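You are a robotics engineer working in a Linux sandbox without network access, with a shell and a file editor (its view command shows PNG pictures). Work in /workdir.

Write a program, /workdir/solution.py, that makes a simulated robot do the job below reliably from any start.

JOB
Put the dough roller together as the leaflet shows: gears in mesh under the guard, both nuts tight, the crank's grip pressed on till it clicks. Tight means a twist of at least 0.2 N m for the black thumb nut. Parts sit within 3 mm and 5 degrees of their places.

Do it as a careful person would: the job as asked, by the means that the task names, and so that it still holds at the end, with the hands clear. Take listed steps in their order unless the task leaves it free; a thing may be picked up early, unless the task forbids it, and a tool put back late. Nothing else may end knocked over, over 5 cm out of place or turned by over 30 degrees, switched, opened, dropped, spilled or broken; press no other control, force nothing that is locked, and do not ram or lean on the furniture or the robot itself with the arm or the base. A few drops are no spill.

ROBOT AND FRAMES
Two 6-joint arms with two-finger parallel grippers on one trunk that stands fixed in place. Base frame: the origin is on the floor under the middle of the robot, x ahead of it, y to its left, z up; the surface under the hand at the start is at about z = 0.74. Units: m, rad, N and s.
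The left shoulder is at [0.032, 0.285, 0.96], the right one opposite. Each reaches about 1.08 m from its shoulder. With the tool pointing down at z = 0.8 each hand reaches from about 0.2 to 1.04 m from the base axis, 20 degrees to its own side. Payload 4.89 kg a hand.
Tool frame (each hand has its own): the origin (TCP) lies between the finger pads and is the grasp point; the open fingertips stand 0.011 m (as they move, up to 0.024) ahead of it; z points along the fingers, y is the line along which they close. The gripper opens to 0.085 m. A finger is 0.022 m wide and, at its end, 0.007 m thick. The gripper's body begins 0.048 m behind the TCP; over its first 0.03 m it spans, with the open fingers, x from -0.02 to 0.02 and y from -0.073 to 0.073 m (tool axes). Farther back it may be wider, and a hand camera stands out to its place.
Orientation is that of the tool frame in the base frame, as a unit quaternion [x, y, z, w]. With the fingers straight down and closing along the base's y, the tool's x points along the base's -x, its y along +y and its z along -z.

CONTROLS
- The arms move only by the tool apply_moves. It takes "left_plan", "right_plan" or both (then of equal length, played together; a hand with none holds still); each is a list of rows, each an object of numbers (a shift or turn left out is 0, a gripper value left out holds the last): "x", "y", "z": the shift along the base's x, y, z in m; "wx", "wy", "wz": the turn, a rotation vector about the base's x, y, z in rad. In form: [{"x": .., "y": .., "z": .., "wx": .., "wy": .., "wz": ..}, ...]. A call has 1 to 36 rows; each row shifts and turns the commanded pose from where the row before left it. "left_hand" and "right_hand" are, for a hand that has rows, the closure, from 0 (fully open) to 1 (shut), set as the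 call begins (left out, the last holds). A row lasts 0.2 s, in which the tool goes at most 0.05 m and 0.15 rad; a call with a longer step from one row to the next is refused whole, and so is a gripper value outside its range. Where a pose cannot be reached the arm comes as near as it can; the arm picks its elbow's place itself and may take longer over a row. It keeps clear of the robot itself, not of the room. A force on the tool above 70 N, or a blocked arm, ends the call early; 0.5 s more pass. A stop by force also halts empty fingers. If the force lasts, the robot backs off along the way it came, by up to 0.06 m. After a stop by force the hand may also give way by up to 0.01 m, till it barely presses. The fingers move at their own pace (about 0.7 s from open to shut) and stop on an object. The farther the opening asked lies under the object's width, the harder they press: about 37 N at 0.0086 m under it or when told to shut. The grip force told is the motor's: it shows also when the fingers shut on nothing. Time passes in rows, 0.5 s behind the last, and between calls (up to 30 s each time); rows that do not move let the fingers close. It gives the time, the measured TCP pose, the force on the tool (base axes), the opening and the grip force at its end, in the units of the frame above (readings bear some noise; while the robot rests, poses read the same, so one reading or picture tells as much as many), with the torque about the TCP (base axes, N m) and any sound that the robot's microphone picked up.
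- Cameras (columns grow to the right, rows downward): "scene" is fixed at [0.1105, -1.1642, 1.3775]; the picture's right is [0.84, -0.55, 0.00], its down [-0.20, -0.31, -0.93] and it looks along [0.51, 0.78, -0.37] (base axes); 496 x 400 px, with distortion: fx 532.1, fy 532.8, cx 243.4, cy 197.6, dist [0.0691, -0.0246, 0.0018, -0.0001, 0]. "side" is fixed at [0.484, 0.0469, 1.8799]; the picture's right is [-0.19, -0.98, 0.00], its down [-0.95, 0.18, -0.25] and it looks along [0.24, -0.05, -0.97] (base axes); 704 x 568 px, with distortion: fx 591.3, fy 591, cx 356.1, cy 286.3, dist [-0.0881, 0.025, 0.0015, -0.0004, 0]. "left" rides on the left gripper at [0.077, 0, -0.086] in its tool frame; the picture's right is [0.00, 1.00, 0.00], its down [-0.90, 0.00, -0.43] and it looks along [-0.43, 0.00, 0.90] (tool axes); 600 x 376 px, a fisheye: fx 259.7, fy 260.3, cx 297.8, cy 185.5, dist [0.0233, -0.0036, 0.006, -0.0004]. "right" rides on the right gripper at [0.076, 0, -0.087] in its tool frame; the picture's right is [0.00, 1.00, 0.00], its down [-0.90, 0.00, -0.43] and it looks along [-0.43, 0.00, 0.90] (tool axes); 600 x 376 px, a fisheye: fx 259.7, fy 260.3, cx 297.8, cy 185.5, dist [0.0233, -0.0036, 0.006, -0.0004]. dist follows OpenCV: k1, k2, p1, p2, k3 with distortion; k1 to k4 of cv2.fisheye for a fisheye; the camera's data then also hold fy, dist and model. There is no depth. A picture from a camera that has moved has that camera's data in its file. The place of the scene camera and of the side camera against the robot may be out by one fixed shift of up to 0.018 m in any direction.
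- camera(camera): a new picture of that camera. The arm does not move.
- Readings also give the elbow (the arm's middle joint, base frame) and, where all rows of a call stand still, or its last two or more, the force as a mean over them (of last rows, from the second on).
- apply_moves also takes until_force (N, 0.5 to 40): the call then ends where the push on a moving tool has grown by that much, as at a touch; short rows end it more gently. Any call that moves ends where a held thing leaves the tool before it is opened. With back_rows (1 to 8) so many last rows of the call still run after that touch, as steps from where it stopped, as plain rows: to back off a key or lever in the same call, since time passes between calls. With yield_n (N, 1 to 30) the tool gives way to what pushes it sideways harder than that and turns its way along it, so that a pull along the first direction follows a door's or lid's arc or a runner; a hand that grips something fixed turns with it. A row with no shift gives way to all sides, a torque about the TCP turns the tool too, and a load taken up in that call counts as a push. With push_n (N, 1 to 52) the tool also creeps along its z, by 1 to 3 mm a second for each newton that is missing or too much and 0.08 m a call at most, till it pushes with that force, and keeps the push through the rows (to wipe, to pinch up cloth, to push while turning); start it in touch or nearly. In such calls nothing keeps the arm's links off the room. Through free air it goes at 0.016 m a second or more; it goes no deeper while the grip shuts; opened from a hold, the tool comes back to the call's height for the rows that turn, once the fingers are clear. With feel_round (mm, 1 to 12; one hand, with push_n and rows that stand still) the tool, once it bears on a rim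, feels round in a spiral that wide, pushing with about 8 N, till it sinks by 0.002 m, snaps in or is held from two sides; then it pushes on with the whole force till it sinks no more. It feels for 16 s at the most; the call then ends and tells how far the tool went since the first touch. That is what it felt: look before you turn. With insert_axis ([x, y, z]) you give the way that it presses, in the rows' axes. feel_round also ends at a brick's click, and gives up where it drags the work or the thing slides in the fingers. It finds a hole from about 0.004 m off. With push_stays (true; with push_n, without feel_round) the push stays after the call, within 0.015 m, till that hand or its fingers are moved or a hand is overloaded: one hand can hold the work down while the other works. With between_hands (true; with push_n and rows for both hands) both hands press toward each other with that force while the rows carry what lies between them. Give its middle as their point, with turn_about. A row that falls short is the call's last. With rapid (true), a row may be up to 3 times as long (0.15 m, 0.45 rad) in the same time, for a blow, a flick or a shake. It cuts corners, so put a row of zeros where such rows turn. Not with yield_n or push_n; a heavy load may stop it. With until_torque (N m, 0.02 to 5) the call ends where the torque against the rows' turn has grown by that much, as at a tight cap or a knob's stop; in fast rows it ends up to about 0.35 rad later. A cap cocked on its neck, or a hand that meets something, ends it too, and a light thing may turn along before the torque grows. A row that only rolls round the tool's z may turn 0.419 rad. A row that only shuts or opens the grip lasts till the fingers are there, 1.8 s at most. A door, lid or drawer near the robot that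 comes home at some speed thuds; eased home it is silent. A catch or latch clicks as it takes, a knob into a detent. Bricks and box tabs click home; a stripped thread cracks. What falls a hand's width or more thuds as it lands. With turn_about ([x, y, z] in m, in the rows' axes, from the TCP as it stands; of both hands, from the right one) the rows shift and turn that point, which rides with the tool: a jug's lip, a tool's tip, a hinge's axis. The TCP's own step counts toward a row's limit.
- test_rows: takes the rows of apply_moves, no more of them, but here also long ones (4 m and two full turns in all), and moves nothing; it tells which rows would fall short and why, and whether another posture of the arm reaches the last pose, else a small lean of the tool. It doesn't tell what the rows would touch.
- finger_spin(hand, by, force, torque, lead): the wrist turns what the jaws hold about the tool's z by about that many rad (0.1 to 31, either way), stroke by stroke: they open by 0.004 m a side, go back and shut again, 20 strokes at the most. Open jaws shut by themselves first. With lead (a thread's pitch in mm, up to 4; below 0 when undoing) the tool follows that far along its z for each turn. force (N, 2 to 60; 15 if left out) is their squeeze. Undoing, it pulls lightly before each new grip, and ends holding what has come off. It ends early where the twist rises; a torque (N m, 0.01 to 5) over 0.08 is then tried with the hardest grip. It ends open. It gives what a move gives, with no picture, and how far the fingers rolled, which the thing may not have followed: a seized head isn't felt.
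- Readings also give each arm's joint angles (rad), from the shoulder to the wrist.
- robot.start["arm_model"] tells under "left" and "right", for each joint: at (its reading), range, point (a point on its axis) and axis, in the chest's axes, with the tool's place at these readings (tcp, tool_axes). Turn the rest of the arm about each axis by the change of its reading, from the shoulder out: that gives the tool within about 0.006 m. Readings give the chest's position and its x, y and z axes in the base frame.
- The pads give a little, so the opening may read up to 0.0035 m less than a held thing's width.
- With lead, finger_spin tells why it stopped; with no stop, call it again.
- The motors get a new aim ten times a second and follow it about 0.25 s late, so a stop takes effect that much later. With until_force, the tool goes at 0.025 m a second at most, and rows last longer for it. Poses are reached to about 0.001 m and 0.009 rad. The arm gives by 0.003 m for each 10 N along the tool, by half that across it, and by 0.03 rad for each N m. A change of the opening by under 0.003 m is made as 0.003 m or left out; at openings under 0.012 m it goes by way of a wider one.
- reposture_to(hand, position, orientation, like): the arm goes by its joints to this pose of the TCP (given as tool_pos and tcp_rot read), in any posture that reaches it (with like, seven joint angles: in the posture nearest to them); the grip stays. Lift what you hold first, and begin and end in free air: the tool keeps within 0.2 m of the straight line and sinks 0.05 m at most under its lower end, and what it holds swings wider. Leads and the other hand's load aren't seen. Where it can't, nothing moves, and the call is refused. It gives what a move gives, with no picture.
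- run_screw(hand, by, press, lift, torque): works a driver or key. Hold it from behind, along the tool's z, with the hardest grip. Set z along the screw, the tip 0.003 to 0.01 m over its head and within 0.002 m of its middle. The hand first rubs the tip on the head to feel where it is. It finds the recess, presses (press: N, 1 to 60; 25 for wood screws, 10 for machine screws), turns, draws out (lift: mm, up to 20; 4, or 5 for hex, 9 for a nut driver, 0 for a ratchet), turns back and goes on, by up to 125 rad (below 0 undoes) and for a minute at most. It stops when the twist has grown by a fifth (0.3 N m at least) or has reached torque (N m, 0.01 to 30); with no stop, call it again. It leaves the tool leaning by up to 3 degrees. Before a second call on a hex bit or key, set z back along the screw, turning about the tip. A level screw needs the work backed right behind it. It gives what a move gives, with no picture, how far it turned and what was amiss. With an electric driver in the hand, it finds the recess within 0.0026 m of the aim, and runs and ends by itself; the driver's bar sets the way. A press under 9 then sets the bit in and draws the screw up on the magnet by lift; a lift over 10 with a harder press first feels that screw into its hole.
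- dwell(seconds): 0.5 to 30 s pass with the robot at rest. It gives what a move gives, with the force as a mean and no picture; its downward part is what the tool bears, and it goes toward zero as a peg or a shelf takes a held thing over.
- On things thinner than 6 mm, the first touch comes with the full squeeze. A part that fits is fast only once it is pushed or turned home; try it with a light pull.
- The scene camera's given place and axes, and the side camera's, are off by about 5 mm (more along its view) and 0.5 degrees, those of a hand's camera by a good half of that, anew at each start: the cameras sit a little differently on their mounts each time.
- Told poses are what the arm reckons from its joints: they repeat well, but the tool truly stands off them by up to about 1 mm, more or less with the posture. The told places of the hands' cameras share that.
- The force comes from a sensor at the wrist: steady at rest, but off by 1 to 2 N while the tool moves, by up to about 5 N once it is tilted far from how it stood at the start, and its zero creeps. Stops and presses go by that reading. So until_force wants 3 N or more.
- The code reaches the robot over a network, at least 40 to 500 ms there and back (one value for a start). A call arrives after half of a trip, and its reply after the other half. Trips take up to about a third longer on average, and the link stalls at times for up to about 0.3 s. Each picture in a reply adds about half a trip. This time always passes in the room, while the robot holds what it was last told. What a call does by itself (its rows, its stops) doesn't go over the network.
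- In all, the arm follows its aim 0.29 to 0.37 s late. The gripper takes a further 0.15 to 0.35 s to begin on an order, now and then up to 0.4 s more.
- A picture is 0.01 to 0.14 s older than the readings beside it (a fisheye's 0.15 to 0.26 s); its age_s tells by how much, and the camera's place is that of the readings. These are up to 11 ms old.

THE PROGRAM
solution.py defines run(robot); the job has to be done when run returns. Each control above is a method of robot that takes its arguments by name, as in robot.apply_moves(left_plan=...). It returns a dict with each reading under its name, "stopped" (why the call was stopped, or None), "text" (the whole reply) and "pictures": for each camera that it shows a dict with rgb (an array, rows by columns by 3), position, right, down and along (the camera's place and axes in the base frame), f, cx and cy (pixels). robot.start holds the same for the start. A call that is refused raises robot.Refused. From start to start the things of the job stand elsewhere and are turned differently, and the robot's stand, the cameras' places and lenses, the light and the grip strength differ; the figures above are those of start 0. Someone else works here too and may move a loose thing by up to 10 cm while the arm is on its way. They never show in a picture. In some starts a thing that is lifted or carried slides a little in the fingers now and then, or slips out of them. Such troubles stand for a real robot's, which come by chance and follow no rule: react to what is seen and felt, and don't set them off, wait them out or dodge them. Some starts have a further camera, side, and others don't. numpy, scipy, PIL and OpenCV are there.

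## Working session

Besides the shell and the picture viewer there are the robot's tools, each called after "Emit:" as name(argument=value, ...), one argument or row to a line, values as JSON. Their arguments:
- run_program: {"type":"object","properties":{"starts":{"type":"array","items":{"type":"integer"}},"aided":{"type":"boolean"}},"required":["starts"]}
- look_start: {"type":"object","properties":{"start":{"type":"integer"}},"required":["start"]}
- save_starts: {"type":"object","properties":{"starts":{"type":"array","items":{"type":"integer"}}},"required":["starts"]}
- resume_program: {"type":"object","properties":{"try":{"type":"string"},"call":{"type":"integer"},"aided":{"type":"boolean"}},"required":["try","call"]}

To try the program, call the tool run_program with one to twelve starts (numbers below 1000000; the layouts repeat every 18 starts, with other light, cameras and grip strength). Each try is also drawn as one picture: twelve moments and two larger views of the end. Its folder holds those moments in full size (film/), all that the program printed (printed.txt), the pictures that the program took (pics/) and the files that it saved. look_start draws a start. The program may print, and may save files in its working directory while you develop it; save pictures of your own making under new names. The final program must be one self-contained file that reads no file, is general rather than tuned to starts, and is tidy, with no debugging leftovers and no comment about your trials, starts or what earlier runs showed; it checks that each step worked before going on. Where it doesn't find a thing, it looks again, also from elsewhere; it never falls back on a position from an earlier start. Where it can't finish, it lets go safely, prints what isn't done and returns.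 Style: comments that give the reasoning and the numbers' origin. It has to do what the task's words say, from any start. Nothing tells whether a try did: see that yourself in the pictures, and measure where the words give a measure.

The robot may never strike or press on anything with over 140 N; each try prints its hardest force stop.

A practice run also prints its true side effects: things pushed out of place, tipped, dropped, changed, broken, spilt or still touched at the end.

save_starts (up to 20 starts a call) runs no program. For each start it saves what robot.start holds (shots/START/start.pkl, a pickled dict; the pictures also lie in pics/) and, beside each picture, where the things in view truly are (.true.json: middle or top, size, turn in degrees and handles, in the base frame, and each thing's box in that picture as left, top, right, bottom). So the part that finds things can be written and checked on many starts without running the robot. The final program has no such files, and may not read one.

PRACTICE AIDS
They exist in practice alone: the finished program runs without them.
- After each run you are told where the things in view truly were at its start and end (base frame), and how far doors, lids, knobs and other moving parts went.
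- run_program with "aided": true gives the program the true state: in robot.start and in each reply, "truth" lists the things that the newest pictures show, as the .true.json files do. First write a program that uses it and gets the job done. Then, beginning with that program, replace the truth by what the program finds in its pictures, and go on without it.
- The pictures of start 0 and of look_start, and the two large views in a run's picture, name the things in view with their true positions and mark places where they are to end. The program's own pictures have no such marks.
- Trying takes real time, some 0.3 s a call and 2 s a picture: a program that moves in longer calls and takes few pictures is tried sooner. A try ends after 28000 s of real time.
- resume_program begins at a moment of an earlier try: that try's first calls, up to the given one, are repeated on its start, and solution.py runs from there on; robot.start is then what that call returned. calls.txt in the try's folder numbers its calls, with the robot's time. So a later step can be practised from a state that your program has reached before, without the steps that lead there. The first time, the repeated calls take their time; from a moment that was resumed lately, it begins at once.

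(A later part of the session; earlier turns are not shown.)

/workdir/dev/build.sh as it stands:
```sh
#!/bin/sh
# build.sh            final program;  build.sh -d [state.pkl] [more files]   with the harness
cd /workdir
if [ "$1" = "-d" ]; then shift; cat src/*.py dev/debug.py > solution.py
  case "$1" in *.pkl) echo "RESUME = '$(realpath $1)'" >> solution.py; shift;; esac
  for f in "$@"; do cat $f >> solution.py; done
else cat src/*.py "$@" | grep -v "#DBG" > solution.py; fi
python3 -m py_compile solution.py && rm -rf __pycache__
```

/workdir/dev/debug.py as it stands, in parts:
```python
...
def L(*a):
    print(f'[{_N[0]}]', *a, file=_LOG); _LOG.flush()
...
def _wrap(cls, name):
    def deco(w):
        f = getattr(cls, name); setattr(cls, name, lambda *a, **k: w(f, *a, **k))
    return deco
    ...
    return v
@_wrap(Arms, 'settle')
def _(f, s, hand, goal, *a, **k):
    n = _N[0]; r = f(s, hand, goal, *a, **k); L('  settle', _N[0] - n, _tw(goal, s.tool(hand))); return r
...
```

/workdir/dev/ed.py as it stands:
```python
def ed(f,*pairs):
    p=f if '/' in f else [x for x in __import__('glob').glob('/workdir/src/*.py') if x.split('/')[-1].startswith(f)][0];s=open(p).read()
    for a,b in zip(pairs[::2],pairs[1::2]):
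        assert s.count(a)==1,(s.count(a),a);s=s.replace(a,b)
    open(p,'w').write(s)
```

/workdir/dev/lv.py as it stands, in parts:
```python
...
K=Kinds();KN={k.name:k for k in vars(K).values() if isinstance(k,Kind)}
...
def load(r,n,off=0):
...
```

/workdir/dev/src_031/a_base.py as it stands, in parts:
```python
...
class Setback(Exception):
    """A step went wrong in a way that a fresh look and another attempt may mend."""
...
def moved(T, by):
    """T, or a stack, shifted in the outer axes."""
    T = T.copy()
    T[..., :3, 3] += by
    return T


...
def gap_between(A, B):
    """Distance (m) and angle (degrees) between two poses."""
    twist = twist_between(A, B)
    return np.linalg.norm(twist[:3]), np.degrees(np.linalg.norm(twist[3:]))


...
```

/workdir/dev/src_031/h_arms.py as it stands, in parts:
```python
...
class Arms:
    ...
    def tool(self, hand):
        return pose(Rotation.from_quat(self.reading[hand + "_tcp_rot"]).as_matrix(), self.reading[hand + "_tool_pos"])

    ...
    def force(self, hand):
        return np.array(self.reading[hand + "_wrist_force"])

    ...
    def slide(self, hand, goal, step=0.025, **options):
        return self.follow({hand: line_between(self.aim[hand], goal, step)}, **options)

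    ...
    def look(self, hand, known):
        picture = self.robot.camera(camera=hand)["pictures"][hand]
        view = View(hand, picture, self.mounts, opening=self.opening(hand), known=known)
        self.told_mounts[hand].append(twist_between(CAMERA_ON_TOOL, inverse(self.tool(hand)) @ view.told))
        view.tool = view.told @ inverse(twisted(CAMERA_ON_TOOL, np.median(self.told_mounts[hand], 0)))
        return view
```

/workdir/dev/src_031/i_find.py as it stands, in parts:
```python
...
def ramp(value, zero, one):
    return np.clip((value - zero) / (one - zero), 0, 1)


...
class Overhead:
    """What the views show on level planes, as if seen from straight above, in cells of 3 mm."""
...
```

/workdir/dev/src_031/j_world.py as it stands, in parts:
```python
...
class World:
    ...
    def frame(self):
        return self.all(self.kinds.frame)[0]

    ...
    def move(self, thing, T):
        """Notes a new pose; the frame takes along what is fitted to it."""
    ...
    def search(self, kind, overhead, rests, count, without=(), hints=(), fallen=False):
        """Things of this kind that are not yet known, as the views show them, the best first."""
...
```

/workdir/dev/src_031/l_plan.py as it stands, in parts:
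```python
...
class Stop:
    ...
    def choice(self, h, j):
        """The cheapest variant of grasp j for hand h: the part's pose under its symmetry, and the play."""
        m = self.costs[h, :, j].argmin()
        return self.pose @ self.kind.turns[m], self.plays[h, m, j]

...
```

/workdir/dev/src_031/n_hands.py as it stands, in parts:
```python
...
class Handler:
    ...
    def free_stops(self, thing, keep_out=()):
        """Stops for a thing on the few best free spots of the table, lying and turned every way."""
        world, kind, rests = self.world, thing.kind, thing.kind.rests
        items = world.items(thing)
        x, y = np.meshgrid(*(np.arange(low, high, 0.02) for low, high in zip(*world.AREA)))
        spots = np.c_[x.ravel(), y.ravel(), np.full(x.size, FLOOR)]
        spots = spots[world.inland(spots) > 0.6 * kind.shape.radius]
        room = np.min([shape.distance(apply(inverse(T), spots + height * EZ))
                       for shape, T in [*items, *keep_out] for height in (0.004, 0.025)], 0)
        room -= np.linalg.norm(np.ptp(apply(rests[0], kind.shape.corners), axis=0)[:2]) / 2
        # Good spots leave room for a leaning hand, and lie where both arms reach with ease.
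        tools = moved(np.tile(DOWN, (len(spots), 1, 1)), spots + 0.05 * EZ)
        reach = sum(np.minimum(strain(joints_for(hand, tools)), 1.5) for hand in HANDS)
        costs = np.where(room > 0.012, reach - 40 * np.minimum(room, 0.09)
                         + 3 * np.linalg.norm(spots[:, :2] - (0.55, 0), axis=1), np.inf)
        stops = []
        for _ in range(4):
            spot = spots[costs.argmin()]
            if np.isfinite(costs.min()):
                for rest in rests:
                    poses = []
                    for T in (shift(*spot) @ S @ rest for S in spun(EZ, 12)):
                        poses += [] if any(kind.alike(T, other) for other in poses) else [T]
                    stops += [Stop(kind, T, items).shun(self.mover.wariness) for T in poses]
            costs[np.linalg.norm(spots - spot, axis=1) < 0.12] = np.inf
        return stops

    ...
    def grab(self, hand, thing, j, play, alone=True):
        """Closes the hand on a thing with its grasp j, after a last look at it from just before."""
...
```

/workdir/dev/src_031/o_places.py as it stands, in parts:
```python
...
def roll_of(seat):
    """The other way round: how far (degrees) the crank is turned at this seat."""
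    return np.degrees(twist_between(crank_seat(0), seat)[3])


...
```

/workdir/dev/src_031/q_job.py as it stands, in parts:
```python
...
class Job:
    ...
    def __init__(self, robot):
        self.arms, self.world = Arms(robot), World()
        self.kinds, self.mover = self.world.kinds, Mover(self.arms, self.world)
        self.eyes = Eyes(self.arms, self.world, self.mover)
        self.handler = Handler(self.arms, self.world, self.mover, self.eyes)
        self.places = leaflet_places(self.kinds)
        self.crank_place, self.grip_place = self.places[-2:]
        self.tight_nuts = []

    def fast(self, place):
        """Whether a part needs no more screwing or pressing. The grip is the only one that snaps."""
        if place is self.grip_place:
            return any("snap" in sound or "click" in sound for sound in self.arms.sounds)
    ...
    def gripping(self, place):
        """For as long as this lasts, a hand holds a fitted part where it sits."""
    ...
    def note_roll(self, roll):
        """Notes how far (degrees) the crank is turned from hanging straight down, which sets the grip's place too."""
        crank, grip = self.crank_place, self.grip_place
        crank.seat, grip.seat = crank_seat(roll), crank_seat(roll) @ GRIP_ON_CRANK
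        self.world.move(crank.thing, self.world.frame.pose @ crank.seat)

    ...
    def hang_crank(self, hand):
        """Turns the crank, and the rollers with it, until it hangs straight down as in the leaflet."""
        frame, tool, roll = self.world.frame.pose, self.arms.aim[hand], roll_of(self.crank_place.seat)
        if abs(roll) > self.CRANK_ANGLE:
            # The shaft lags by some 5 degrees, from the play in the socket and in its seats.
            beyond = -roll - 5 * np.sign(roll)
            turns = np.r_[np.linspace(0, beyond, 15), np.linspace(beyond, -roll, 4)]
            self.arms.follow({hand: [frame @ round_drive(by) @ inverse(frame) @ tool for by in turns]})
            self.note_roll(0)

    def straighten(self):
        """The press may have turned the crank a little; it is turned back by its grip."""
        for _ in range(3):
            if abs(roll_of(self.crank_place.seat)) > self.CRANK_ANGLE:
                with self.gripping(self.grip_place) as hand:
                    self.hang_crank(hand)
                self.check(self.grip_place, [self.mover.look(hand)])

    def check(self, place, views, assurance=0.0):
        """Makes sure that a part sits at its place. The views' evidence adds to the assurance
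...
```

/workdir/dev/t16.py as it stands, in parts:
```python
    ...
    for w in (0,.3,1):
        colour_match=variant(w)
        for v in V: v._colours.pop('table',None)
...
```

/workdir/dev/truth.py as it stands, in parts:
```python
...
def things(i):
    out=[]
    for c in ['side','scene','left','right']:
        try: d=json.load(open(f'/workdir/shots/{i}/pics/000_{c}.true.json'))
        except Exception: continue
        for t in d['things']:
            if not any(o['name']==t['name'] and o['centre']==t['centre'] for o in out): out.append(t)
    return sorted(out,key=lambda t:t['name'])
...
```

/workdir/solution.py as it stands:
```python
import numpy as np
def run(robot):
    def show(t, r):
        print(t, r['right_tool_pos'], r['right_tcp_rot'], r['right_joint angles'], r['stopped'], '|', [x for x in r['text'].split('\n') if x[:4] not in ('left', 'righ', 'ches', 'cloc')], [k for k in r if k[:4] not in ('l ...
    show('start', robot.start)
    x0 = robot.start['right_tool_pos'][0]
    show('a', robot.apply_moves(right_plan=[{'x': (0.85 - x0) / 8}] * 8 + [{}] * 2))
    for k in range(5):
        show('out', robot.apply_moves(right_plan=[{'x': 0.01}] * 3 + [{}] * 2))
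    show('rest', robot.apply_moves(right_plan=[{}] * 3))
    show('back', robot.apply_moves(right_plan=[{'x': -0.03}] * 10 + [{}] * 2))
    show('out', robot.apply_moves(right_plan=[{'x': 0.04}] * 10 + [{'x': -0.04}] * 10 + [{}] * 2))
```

```bash
cd /workdir/dev; sed -i 's/^        colour_match=variant(w)/        sys.modules["lv"].colour_match=variant(w)/' t16.py; (python3 t16.py ../runs/031_start* > d1.txt 2>&1 &) ; python3 t16.py ../runs/030_start* > d2.txt 2>&1; sleep 20; cat d1.txt d2.txt
```

```text
031_start75 [[0,1],[0,1],[0],[0,1],[0]] [[0,1],[0,1],[0],[0,1],[0]] [[0,1],[0,1],[0],[0,1],[0]]
031_start76 [[0,1],[0,1],[0],[0,1],[0]] [[0,1],[0,1],[0],[0,1],[0]] [[0,1],[0,1],[0],[0,1],[0]]
031_start78 [[0,1],[0,1],[0],[0,1],[0]] [[0,1],[0,1],[0],[0,1],[0]] [[0,1],[0,1],[0],[0,1],[0]]
031_start79 [[1,0],[0,1],[0],[0,1],[0]] [[1,0],[0,1],[0],[0,1],[0]] [[1,0],[0,1],[0],[0,1],[0]]
031_start80 [[64,0],[],[],[],[]] [[13,0],[],[],[],[]] [[3,0],[],[],[],[]]
031_start81 [[0,1],[0,1],[0],[0,1],[3]] [[0,1],[0,1],[0],[0,1],[3]] [[0,1],[0,1],[0],[0,1],[3]]
031_start82 [[0,1],[0,1],[0],[0,1],[0]] [[0,1],[0,1],[0],[0,1],[0]] [[0,1],[0,1],[0],[0,1],[0]]
031_start83 [[0,1],[0,1],[0],[0,1],[0]] [[0,1],[0,1],[0],[0,1],[0]] [[0,1],[0,1],[0],[0,1],[0]]
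031_start87 [[1,0],[0,1],[0],[0,1],[0]] [[1,0],[0,1],[0],[0,1],[0]] [[1,0],[0,1],[0],[0,1],[0]]
031_start88 [[1,0],[1,0],[0],[1,0],[0]] [[1,0],[1,0],[0],[1,0],[0]] [[1,0],[1,0],[0],[1,0],[0]]
030_start67 [[0,1],[1,0],[0],[1,0],[1]] [[0,1],[1,0],[0],[1,0],[1]] [[0,1],[1,0],[0],[1,0],[1]]
030_start68 [[0,1],[0,1],[0],[0,1],[0]] [[0,1],[0,1],[0],[0,1],[0]] [[0,1],[0,1],[0],[0,1],[0]]
030_start69 [[0,1],[0,1],[0],[1,0],[0]] [[0,1],[0,1],[0],[1,0],[0]] [[0,1],[0,1],[0],[1,0],[0]]
030_start70 [[1,0],[1,0],[0],[1,0],[0]] [[1,0],[1,0],[0],[1,0],[0]] [[1,0],[1,0],[0],[1,0],[0]]
030_start71 [[1,0],[0,1],[0],[0,1],[0]] [[1,0],[0,1],[0],[0,1],[1]] [[1,0],[0,1],[0],[0,1],[4]]
030_start72 [[1,0],[0,1],[0],[0,1],[0]] [[1,0],[0,1],[0],[0,1],[0]] [[1,0],[0,1],[0],[0,1],[0]]
030_start73 [[0,1],[0,1],[0],[0,1],[0]] [[0,1],[0,1],[0],[0,1],[2]] [[0,1],[0,1],[0],[0,1],[2]]
030_start74 [[0,1],[0,1],[0],[1,0],[0]] [[0,1],[0,1],[0],[1,0],[0]] [[0,1],[0,1],[0],[1,0],[0]]
030_start77 [[0,1],[0,1],[0],[1,0],[0]] [[0,1],[0,1],[0],[1,0],[0]] [[0,1],[0,1],[0],[1,0],[0]]
030_start84 [[0,1],[0,1],[0],[0,1],[0]] [[0,1],[0,1],[0],[0,1],[0]] [[0,1],[0,1],[0],[0,1],[1]]
```

```bash
cd /workdir/dev; cat ed.py; cat > _e.py <<'E'
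from ed import ed
ed('i_', '''        return ramp(np.abs(cool), 0.11, 0.05) * ramp(light, -0.5, -0.3)
''', '''        # Under a highlight the table is blown out, but so is white paper.
        return np.maximum(ramp(np.abs(cool), 0.11, 0.05) * ramp(light, -0.5, -0.3), 0.5 * ramp(rgb.min(-1), 225, 245))
''')
ed('m_', '''                for thing in world.search(kind, overhead, rests, count + 3) if len(world.all(kind)) < count else ():
''', '''                tries = count + 6 + 25 * attempt
                for thing in world.search(kind, overhead, rests, tries) if len(world.all(kind)) < count else ():
''')
ed('n_', '''        thing.pose, play = start.choice(h, j)
        self.grab(hand, thing, j, play)
''', '''        variant, play = start.choice(h, j)
        self.world.move(thing, variant)
        self.grab(hand, thing, j, play)
''')
ed('h_', '''            if stopped:
                return stopped
            self.aim.update(ends)
        return None
''', '''            if stopped:
                return stopped
            self.aim.update(ends)
            if any(self._fell_short(hand) for hand in paths):
                self.aim.update({hand: self.tool(hand) for hand in paths})
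                return "the arm fell short of a pose"
        return None

    def _fell_short(self, hand):
        """A row out of reach ends a call without a word, and the robot goes on from where it has got to.
        An arm that presses on something is off its aim too, but only because it gives."""
        distance, angle = gap_between(self.tool(hand), self.aim[hand])
        return (distance > 0.008 or angle > 3) and np.linalg.norm(self.force(hand)) < 15
''')
ed('k_', '''        distance, angle = gap_between(self.arms.tool(hand), goal)
        if stopped or distance > 0.008 or angle > 3:
            self.troubles.append(goal)
            raise Setback(stopped or "the arm fell short of a pose")
''', '''        if stopped:
            self.troubles.append(goal)
            raise Setback(stopped)
''')
E
python3 _e.py; cat ../src/p_*; grep -n "follow(\|\.slide(" ../src/*.py | cut -c1-170
```

```text
def ed(f,*pairs):
    p=f if '/' in f else [x for x in __import__('glob').glob('/workdir/src/*.py') if x.split('/')[-1].startswith(f)][0];s=open(p).read()
    for a,b in zip(pairs[::2],pairs[1::2]):
        assert s.count(a)==1,(s.count(a),a);s=s.replace(a,b)
    open(p,'w').write(s)


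# ---------------------------------------------------------------------------------------------
# A good site for the frame
# ---------------------------------------------------------------------------------------------

class Siting:
    """The nuts need an upright tool and the crank a leaning one from beyond the frame's end. Where
    the arms cannot do that as the frame stands, they first lift it to a site where they can."""

    # Costs, in the units of a grasp's awkwardness: of moving the frame, and of clearing a part away.
    MOVE_COST, CLEARING_COST = 6.0, 4.0
    # The frame is lifted as little as will do: off the table, over the boards, or over the small parts.
    LIFTS = 0.01, 0.04, 0.062
    # Tool poses (x and z in mm, lean in degrees) that stand for the work on nuts, guard, crank and grip.
    KEY_POSES = (-82, 200, 0), (107, 190, 0), (-115, 105, 45), (-150, 45, 25)

    def __init__(self, handler, places):
        self.handler, self.places = handler, places
        self.arms, self.world, self.mover, self.eyes = handler.arms, handler.world, handler.mover, handler.eyes

    def _gaps(self, sites, thing, above=0.0):
        """For each site, the level gap from the frame's base to those parts of a thing that are so high."""
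        points = apply(thing.pose, some(np.r_[thing.kind.shape.edges[:, :3], thing.kind.shape.corners], 200))
        points = points[points[:, 2] > FLOOR + above, :2].astype(np.float32)
        middle, half = self.world.frame.kind.shape.boxes[0]
        centres, axes = (sites[:, :2, :3] @ middle + sites[:, :2, 3]).astype(np.float32), sites[:, :2, :2]
        beyond = np.abs((points - centres[:, None]) @ axes.astype(np.float32)) - half[:2].astype(np.float32)
        return np.linalg.norm(np.maximum(beyond, 0), axis=-1).min(1, initial=1.0)

    def _candidates(self):
        """Sites that lie on the table and off all fixtures, with the likeliest first."""
        world, frame = self.world, self.world.frame
        steps = np.arange(-0.3, 0.301, 0.02)
        x, y, yaw = (a.ravel() for a in np.meshgrid(steps, steps, np.arange(-110, 111, 10)))
        sites = np.tile(frame.pose, (len(x), 1, 1))
        sites[:, :3, :3] = Rotation.from_rotvec(np.radians(yaw)[:, None] * EZ).as_matrix() @ frame.pose[:3, :3]
        sites[:, :2, 3] += np.c_[x, y]
        costs = 4 * np.hypot(x, y) + np.abs(yaw) / 60
        corners = frame.kind.shape.solids[0].corners
        keep = world.inland(placed(sites, np.c_[corners[:16], np.zeros(16)])).min(1) > 0
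        # What lies on the boards stays there until its turn comes.
        perched = world.kinds.drive, world.kinds.top, world.kinds.plate
        for thing in world.things:
            if thing is not frame:
                sites, costs = sites[keep], costs[keep]
                gaps = self._gaps(sites, thing)
                keep = (thing in world.loose and thing.kind not in perched) | (gaps > 0.015)
                costs += self.CLEARING_COST * (gaps < 0.02)
        sites, costs = sites[keep], costs[keep]
        for x, z, lean in self.KEY_POSES:
            tools = sites[:, None] @ (at(x, 0, z) @ turn(EY, 180 - lean) @ np.array(spun(EZ, 2)))
            better, worse = np.sort([strain(joints_for(hand, tools)).min(1) for hand in HANDS], 0)
            costs += 3 * better + np.minimum(worse, 1.5)
        order = np.argsort(costs)
        return sites[order[np.isfinite(costs[order])]]

    def _machine(self, site, steps=None):
        """The fixtures, and the frame at a site with the parts of so many steps."""
        frame = self.world.frame
        return (self.world.items(frame, *self.world.loose) + [(frame.kind.shape, site)]
                + [(place.kind.shape, site @ place.seat) for place in self.places[:steps]])

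    def _work_cost(self, site, starts, waysides):
        """The cost of all steps with the frame at a site; infinite if one of them cannot be done."""
        total = pressing_stop(site, site @ self.places[-1].seat, self._machine(site)).cheapest()[0]
        # The last steps are the likeliest to be out of reach.
        stops = []
        for k, place in list(enumerate(self.places))[::-1]:
            stops.append(place.stop(site, self._machine(site, k)))
            total += stops[-1].cheapest()[0] / 2
            if not np.isfinite(total):
                return np.inf
        # A part that cannot be brought as things lie now may yet be, once its neighbours are gone.
        return total + sum(np.mean([min(best_chain(start, stop, waysides)[0], 10 * REGRASP_COST)
                                    for start in starts if start.kind is stop.kind]) for stop in stops) / 2

    def _shut_in(self, site):
        """The parts that would be hard to get at when their turn comes, with the machine grown beside them."""
        steps = {place.kind: k for k, place in enumerate(self.places)}

        def hard(thing):
            now, then = (taking_stop(thing, items)
                         for items in (self.world.items(thing), self._machine(site, steps[thing.kind])))
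            return len(then.way) > 1 or then.cheapest()[0] > now.cheapest()[0] + self.CLEARING_COST

        return [thing for thing in self.world.loose if self._gaps(site[None], thing)[0] < 0.12 and hard(thing)]

    def _path(self, site, lift):
        here, up = self.world.frame.pose, lift * EZ
        return [here, moved(here, up), *line_between(moved(here, up), moved(site, up), 0.012, 0.06)]

    def _holds(self, path):
        """The best grasps of the two free prongs with which both arms can follow the path, or None."""
        frame = self.world.frame
        kind, poses = frame.kind, some(np.array(path), 8)
        tools = poses[:, None] @ kind.grasps
        joints = {hand: joints_for(hand, tools) for hand in HANDS}
        left, right = (strain(joints[hand]).max(0) + 3 * (1 + tools[0, :, 2, 2]) for hand in HANDS)
        costs = np.where(np.outer(kind.grasps[:, 0, 3], kind.grasps[:, 0, 3]) < 0, left[:, None] + right, np.inf)
        obstacles = Obstacles(self.world.items(frame))
        for pair in zip(*np.unravel_index(np.argsort(costs, axis=None), costs.shape)):
            if not np.isfinite(costs[pair]):
                break
            arms = [stout_spheres(hand, joints[hand][:, j]) for hand, j in zip(HANDS, pair)]
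            if sphere_gap(*arms) > Obstacles.ARM_GAP and min(map(obstacles.clearance, arms)) > 0.015:
                return pair
        return None

    def _route(self, site):
        """The cheapest way to a site: its cost, its poses, and the parts to be cleared away first."""
        world, routes = self.world, []
        for lift in self.LIFTS:
            path = np.array(self._path(site, lift))
            hit = [thing for thing in world.things if thing is not world.frame and (
                self._gaps(path[2:], thing, lift - 0.008).min() < min(0.012, self._gaps(path[:1], thing)[0] - MM)
                or self._gaps(site[None], thing)[0] < (0.02 if thing in world.loose else 0.01))]
            if all(thing in world.loose for thing in hit):
                routes.append((self.CLEARING_COST * len(hit) + 40 * lift + 0.05 * len(path), list(path), hit))
        return min(routes, key=lambda route: route[0], default=(np.inf, None, None))

    def choose(self):
        """The best site, or None if the frame is best left where it is."""
        world = self.world
        starts = [Stop(thing.kind, thing.pose, world.items(*world.loose)) for thing in world.loose]
        waysides = functools.cache(lambda kind: self.handler.free_stops(world.all(kind)[0]))
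        best, lowest = None, self._work_cost(world.frame.pose, starts, waysides)
        tried, weighed = [], 0
        for site in self._candidates():
            if weighed == 8 or len(tried) == 150:
                break
            if not any(distance < 0.035 and angle < 15 for distance, angle in (gap_between(site, T) for T in tried)):
                tried.append(site)
                cost, path, _ = self._route(site)
                if np.isfinite(cost) and self._holds(path):
                    cost += self.MOVE_COST + self._work_cost(site, starts, waysides)
                    weighed += np.isfinite(cost)
                    if cost < lowest:
                        best, lowest = site, cost
        if not np.isfinite(lowest):
            raise Setback("there is no site for the frame at which all steps are in reach")
        return best

    def arrange(self):
        """Makes room round the frame's site, and carries it there unless it is best left where it is."""
        site, frame = self.choose(), self.world.frame
        if site is not None:
            self.eyes.inspect(frame)
        for _ in range(len(self.world.loose)):
            final = frame.pose if site is None else site
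            cost, path, hit = (0, [], []) if site is None else self._route(site)
            if not np.isfinite(cost):
                break
            hit = hit or self._shut_in(final)
            if not hit:
                if site is not None:
                    self._carry(path, site)
                return
            keep_out = self._machine(final) + [(frame.kind.shape, grounded(T)) for T in path[1::3]]
            if not self.handler.set_aside(hit[0], keep_out):
                break
        raise Setback("the way for the frame is not free")

    def _carry(self, path, site):
        """Lifts the frame by its two free prongs, one in each hand, and sets it down at the site."""
        arms, frame, pair = self.arms, self.world.frame, self._holds(path)
        if not pair:
            raise Setback("the hands cannot carry the frame")
        width, play, holding = frame.kind.widths[0], Stop.PLAYS[0], []
        try:
            for hand, j in zip(HANDS, pair):
                self.handler.grab(hand, frame, j, play, alone=not holding)
                holding.append(hand)
            grasps = {hand: inverse(path[0]) @ arms.aim[hand] for hand in HANDS}
            # The arms give under the weight by some millimetres, so the first of the lift is slow.
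            poses = line_between(path[0], path[1], 0.005) + path[2:]
            arms.follow({hand: [T @ grasps[hand] for T in poses] for hand in HANDS})
            # Whether or not it got there, it is lowered until the table bears it.
            height = max((arms.aim[hand] @ inverse(grasps[hand]))[2, 3] for hand in HANDS) - FLOOR
            arms.follow({hand: [moved(arms.aim[hand], -down * EZ) for down in np.linspace(0, height, 16)[1:]]
                         for hand in HANDS}, until_force=25)
            self.world.move(frame, grounded(arms.aim["left"] @ inverse(grasps["left"])))
        finally:
            for hand in holding:
                arms.open_to(hand, width + 2 * play)
            for hand in holding:
                self.handler.withdraw(hand, width + 2 * play)
        for hand in HANDS[::-1]:
            self.mover.park(hand)
        self.eyes.inspect(frame)
        distance, angle = gap_between(frame.pose, site)
        if distance > 0.012 or angle > 6:
            raise Setback("the frame did not get to its site")
../src/h_arms.py:48:    def follow(self, paths, rest=2, **options):
../src/h_arms.py:74:        return self.follow({hand: line_between(self.aim[hand], goal, step)}, **options)
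../src/h_arms.py:83:            stopped = self.follow({hand: [*line_between(self.aim[hand], aside, 0.02), goal]})
../src/h_arms.py:96:            self.follow({hand: [self.aim[hand]]}, rest=4, **{hand + "_hand": closure})
../src/k_mover.py:188:        stopped = self.arms.follow({hand: path + [goal]}, rest=1)
../src/n_hands.py:22:        stopped = self.arms.slide(hand, goal, step, until_force=force)
../src/n_hands.py:89:        self.arms.slide(hand, self.arms.aim[hand] @ shift(z=-Stop.RUN_IN), 0.012)
../src/n_hands.py:109:                self.arms.slide(hand, tool, 0.005, until_force=self.TOUCH + 2)
../src/n_hands.py:127:        self.arms.slide(hand, moved(tool, -0.004 * EZ), 0.0025, until_force=self.TOUCH)
../src/n_hands.py:175:            self.arms.slide(hand, moved(tool, way), 0.004, until_force=self.TOUCH + 3)
../src/n_hands.py:177:            self.arms.slide(hand, tool, 0.008)
../src/n_hands.py:195:            self.arms.follow({hand: [self.arms.aim[hand]]}, rest=5)
../src/n_hands.py:226:        self.arms.slide(hand, moved(self.arms.aim[hand], -height * EZ), 0.004, until_force=self.TOUCH)
../src/p_site.py:177:            arms.follow({hand: [T @ grasps[hand] for T in poses] for hand in HANDS})
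../src/p_site.py:180:            arms.follow({hand: [moved(arms.aim[hand], -down * EZ) for down in np.linspace(0, height, 16)[1:]]
../src/q_job.py:73:            self.arms.slide(hand, moved(self.arms.aim[hand], rise * EZ), 0.04)
../src/q_job.py:197:        self.arms.slide(hand, moved(tool, max(rest, 0) * frame[:3, :3] @ place.out), 0.005)
../src/q_job.py:229:            self.arms.slide(hand, tool_for(-3 * MM * place.out, twist), 1 * MM, until_force=self.SEATING_FORCE)
../src/q_job.py:238:            self.arms.slide(hand, tool_for(place.way[-1] + 0.01 * place.out, twist), 0.004)
../src/q_job.py:289:            self.arms.follow({hand: [frame @ round_drive(by) @ inverse(frame) @ tool for by in turns]})
../src/q_job.py:353:            self.arms.follow({hand: [tool]}, rest=12, push_n=self.HOLDING_FORCE, push_stays=True)
../src/q_job.py:373:                arms.slide(hand, moved(tool, 0.016 * inward), 1.5 * MM, until_force=6)
../src/q_job.py:383:                    arms.slide(hand, moved(arms.aim[hand], 1.2 * MM * inward))
../src/q_job.py:384:                arms.slide(hand, before, 0.004)
../src/q_job.py:386:            arms.slide(hand, before, 0.004)
```

```bash
cd /workdir/dev; cat > _e.py <<'E'
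from ed import ed
ed('q_', '''        self.tight_nuts = []

''', '''        self.tight_nuts = []
        # How far (degrees) the shaft lags behind the crank, from the play in the socket and in its seats.
        self.crank_lag = 6.0

''', '''            # The shaft lags by some 5 degrees, from the play in the socket and in its seats.
            beyond = -roll - 5 * np.sign(roll)
''', '''            beyond = -roll - self.crank_lag * np.sign(roll)
''', '''            self.note_roll(0)

''', '''            self.note_roll(0)
            # Turning may work the crank off its hexagon by a millimetre or two.
            self.arms.slide(hand, moved(self.arms.aim[hand], 3 * MM * frame[:3, 0]), MM, until_force=self.SEATING_FORCE)

''', '''        for _ in range(3):
            if abs(roll_of(self.crank_place.seat)) > self.CRANK_ANGLE:
                with self.gripping(self.grip_place) as hand:
                    self.hang_crank(hand)
                self.check(self.grip_place, [self.mover.look(hand)])
''', '''        for _ in range(4):
            roll = roll_of(self.crank_place.seat)
            if abs(roll) > self.CRANK_ANGLE:
                with self.gripping(self.grip_place) as hand:
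                    self.hang_crank(hand)
                self.check(self.grip_place, [self.mover.look(hand)])
                # What is left of the turn tells by how much the lag was misjudged.
                self.crank_lag = np.clip(self.crank_lag + np.sign(roll) * roll_of(self.crank_place.seat), 2, 12)
''')
ed('/workdir/dev/debug.py', '''@_wrap(Arms, 'settle')
''', '''@_wrap(Arms, '_fell_short')
def _(f, s, hand):
    r = f(s, hand); d, a = gap_between(s.tool(hand), s.aim[hand])
    if r or d > .004 or a > 1.5: L('  GAP', hand, r, round(d * 1e3, 1), round(a, 1), s.force(hand))
    return r
@_wrap(Arms, 'settle')
''')
E
python3 _e.py; sed -n '/def fit_in/,/def back_out/p' ../src/q_job.py | tail -16; cat > t17.py <<'E'
from lv import *
import re,time
for d in sys.argv[1:]:
    run=d.split('/')[-1]
    log=open(d+'/log.txt').read()
    S=[(m.group(2),np.array(m.group(3).split(),float)/1e3) for m in re.finditer(r'\[(\d+)\] STOCK (.*?) \[(.*?)\]',log)]
    ns=sorted(int(f.split('_')[-1][:-4]) for f in glob.glob(d+'/v_*.pkl'))[:32]
    _,W=load(run,ns[-1]); m=pickle.load(open(f'{d}/v_{ns[-1]:03d}.pkl','rb'))[3]['mounts']
    W.things=W.things[:2]
    V=[load(run,n)[0] for n in ns]
    for v in V: v.mounts=m
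    ov=Overhead(V,FLOOR,*W.AREA); out=[]; t0=time.time()
    for kind,count in K.stock:
        rests=[kind.first_rest]+(kind.rests if kind is K.guard else [])
        F=W.search(kind,ov,rests,count+6)
        W.things+=F[:count]
        ok=[any(np.linalg.norm(t.middle-p)<.012 for nm,p in S) for t in F[:count]]
        out.append(kind.name[:5]+' '+','.join(f'{t.quality/kind.clarity:.2f}'+('' if o else '!') for t,o in zip(F,ok))+'/%.2f'%max([t.quality/kind.clarity for t in F[count:]]+[0]))
    print(run,*out,round(time.time()-t0),flush=True)
    if not S: print([(t.kind.name,t.middle) for t in W.things if t.kind is K.keeper])
E
(python3 t17.py ../runs/031_start* > d1.txt 2>&1 &) ; python3 t17.py ../runs/030_start* > d2.txt 2>&1; sleep 25; cat d1.txt d2.txt
```

```text
            raise
        try:
            self.mover.park(OTHER[hand])
            if place.kind is self.kinds.nut:
                self.screw(place, hand)
            if place is self.crank_place:
                view = self.mover.look(hand)
                self.eyes.locate_frame(view)
                self.follow_crank(view)
                self.mover.loads[hand] = place.thing, inverse(view.tool) @ place.thing.pose
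                self.hang_crank(hand)
        finally:
            self.handler.release(hand, play)
            place.thing.seat = inverse(self.world.frame.pose) @ place.thing.pose

    def back_out(self, place, hand):
031_start75 guard 0.98/0.20 top p 1.04/0.45 top r 1.19,1.08/0.33 dough 1.16,1.18/0.67 bronz 1.00,1.00/0.25 crank 1.11/0.34 thumb 1.10,1.01/0.32 keepe 1.07,1.11/0.25 crank 1.13/0.45 22
031_start76 guard 0.98/0.23 top p 1.00/0.01 top r 0.95,0.92/0.33 dough 1.01,1.00/0.57 bronz 1.04,0.95/0.26 crank 1.01/0.48 thumb 1.12,1.03/0.32 keepe 1.10,0.93/0.13 crank 1.00/0.43 22
031_start78 guard 1.04/0.32 top p 1.07/0.64 top r 1.26,1.11/0.36 dough 1.12,1.03/0.47 bronz 0.99,0.87/0.17 crank 1.13/0.45 thumb 1.07,1.03/0.34 keepe 1.11,0.91/0.38 crank 1.06/0.43 23
031_start79 guard 0.82/0.24 top p 1.03/0.38 top r 1.02,0.94/0.25 dough 1.14,1.05/0.57 bronz 1.00,0.90/0.21 crank 1.07/0.30 thumb 0.92,0.89/0.30 keepe 1.00,0.95/0.15 crank 1.04/0.40 23
031_start80 guard 1.08!/0.18 top p 0.87!/0.29 top r 0.95!,0.88!/0.27 dough 1.05!,1.03!/0.39 bronz 1.12!,0.91!/0.32 crank 1.02!/0.49 thumb 1.06!,1.04!/0.36 keepe 0.90!,0.90!/0.34 crank 0.98!/0.40 22
[('keeper', array([ 0.46, -0.41,  0.75])), ('keeper', array([ 0.75, -0.17,  0.75]))]
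031_start81 guard 1.07/0.33 top p 0.93/0.61 top r 1.22,1.10/0.30 dough 1.11,1.10/0.46 bronz 1.09,0.93/0.24 crank 1.10/0.43 thumb 1.07,1.08/0.31 keepe 1.08,1.07/0.16 crank 1.07/0.52 24
031_start82 guard 1.00/0.27 top p 1.10/0.52 top r 1.13,1.02/0.32 dough 1.06,1.04/0.49 bronz 1.10,1.05/0.22 crank 1.15/0.41 thumb 1.02,0.98/0.34 keepe 1.19,1.16/0.16 crank 1.06/0.40 22
031_start83 guard 1.03/0.21 top p 0.99/0.73 top r 1.28,1.16/0.31 dough 1.00,0.90/0.59 bronz 0.99,0.96/0.19 crank 1.06/0.44 thumb 1.10,1.13/0.28 keepe 1.06,1.03/0.15 crank 1.08/0.43 23
031_start87 guard 1.11/0.15 top p 1.06/0.57 top r 1.04,0.99/0.38 dough 1.17,1.06/0.58 bronz 1.03,1.06/0.24 crank 1.07/0.44 thumb 1.11,0.98/0.38 keepe 1.12,1.05/0.20 crank 1.08/0.53 23
031_start88 guard 0.94/0.32 top p 0.91/0.74 top r 1.01,0.94/0.23 dough 1.24,1.20/0.57 bronz 1.07,0.85/0.25 crank 0.99/0.50 thumb 1.08,1.04/0.34 keepe 1.10,0.94/0.16 crank 1.15/0.47 22
030_start67 guard 1.07/0.18 top p 0.99/0.66 top r 1.23,1.03/0.29 dough 1.08,0.94/0.40 bronz 1.05,0.93/0.18 crank 1.15/0.49 thumb 1.09,1.07/0.36 keepe 1.02,1.02/0.18 crank 1.03/0.49 24
030_start68 guard 1.05/0.28 top p 1.11/0.68 top r 1.07,1.11/0.40 dough 1.20,0.89/0.57 bronz 1.15,1.06/0.27 crank 1.11/0.47 thumb 1.14,1.13/0.38 keepe 1.12,1.11/0.19 crank 1.09/0.54 22
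030_start69 guard 1.13/0.20 top p 1.07/0.70 top r 1.10,1.06/0.38 dough 1.20,1.09/0.61 bronz 1.12,1.05/0.23 crank 1.11/0.36 thumb 1.13,1.09/0.41 keepe 1.17,1.06/0.19 crank 1.08/0.49 23
030_start70 guard 0.95/0.25 top p 0.91/0.80 top r 1.00,0.91/0.41 dough 1.26,1.21/0.49 bronz 1.13,0.91/0.33 crank 1.09/0.41 thumb 1.08,1.04/0.31 keepe 1.13,0.97/0.17 crank 1.16/0.47 23
030_start71 guard 1.13/0.20 top p 0.87/0.56 top r 1.04,0.98/0.32 dough 1.13,1.11/0.34 bronz 1.03,0.84/0.21 crank 0.95/0.43 thumb 1.03,0.97/0.33 keepe 1.16,1.05/0.18 crank 0.90/0.42 20
030_start72 guard 0.95/0.17 top p 1.10/0.95 top r 1.03,0.90/0.24 dough 1.25,0.96/0.61 bronz 0.98,0.97/0.24 crank 1.14/0.35 thumb 1.13,1.09/0.37 keepe 1.01,1.00/0.26 crank 1.00/0.44 23
030_start73 guard 1.04/0.21 top p 0.96/0.30 top r 1.10,0.84/0.36 dough 1.05,1.01/0.57 bronz 1.07,1.06/0.30 crank 0.91/0.38 thumb 1.01,0.99/0.34 keepe 1.03,0.95/0.49 crank 1.08/0.50 23
030_start74 guard 0.93/0.31 top p 1.06/0.67 top r 0.92,0.83/0.28 dough 1.04,1.08/0.49 bronz 0.89,0.92/0.30 crank 0.86/0.44 thumb 1.04,0.96/0.43 keepe 1.09,1.04/0.33 crank 0.94/0.46 22
030_start77 guard 1.15/0.40 top p 1.01/0.55 top r 0.99,0.94/0.24 dough 1.03,0.97/0.45 bronz 0.81,0.84/0.23 crank 1.08/0.46 thumb 1.02,0.98/0.30 keepe 0.82,0.79/0.16 crank 1.03/0.39 24
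030_start84 guard 0.98/0.54 top p 1.10/0.87 top r 1.19,1.17/0.32 dough 1.16,1.12/0.56 bronz 1.03,1.02/0.19 crank 1.15/0.41 thumb 1.12,1.12/0.27 keepe 1.14,1.09/0.25 crank 1.13/0.48 22
```

```bash
cd /workdir/dev; cp -r ../src src_033; (python3 dry.py 0 3 8 > dry_a.txt 2>&1 &); python3 dry.py 5 12 13 > dry_b.txt 2>&1; sleep 15; grep -cE "FAIL|NOHOLD|Error" dry_a.txt dry_b.txt; tail -3 dry_a.txt dry_b.txt | cut -c1-200; cd ..; dev/build.sh -d; awk 'length>120 && !/#DBG/' src/*.py
```

```text
dry_a.txt:0
dry_b.txt:0
tail: option used in invalid context -- 3
```

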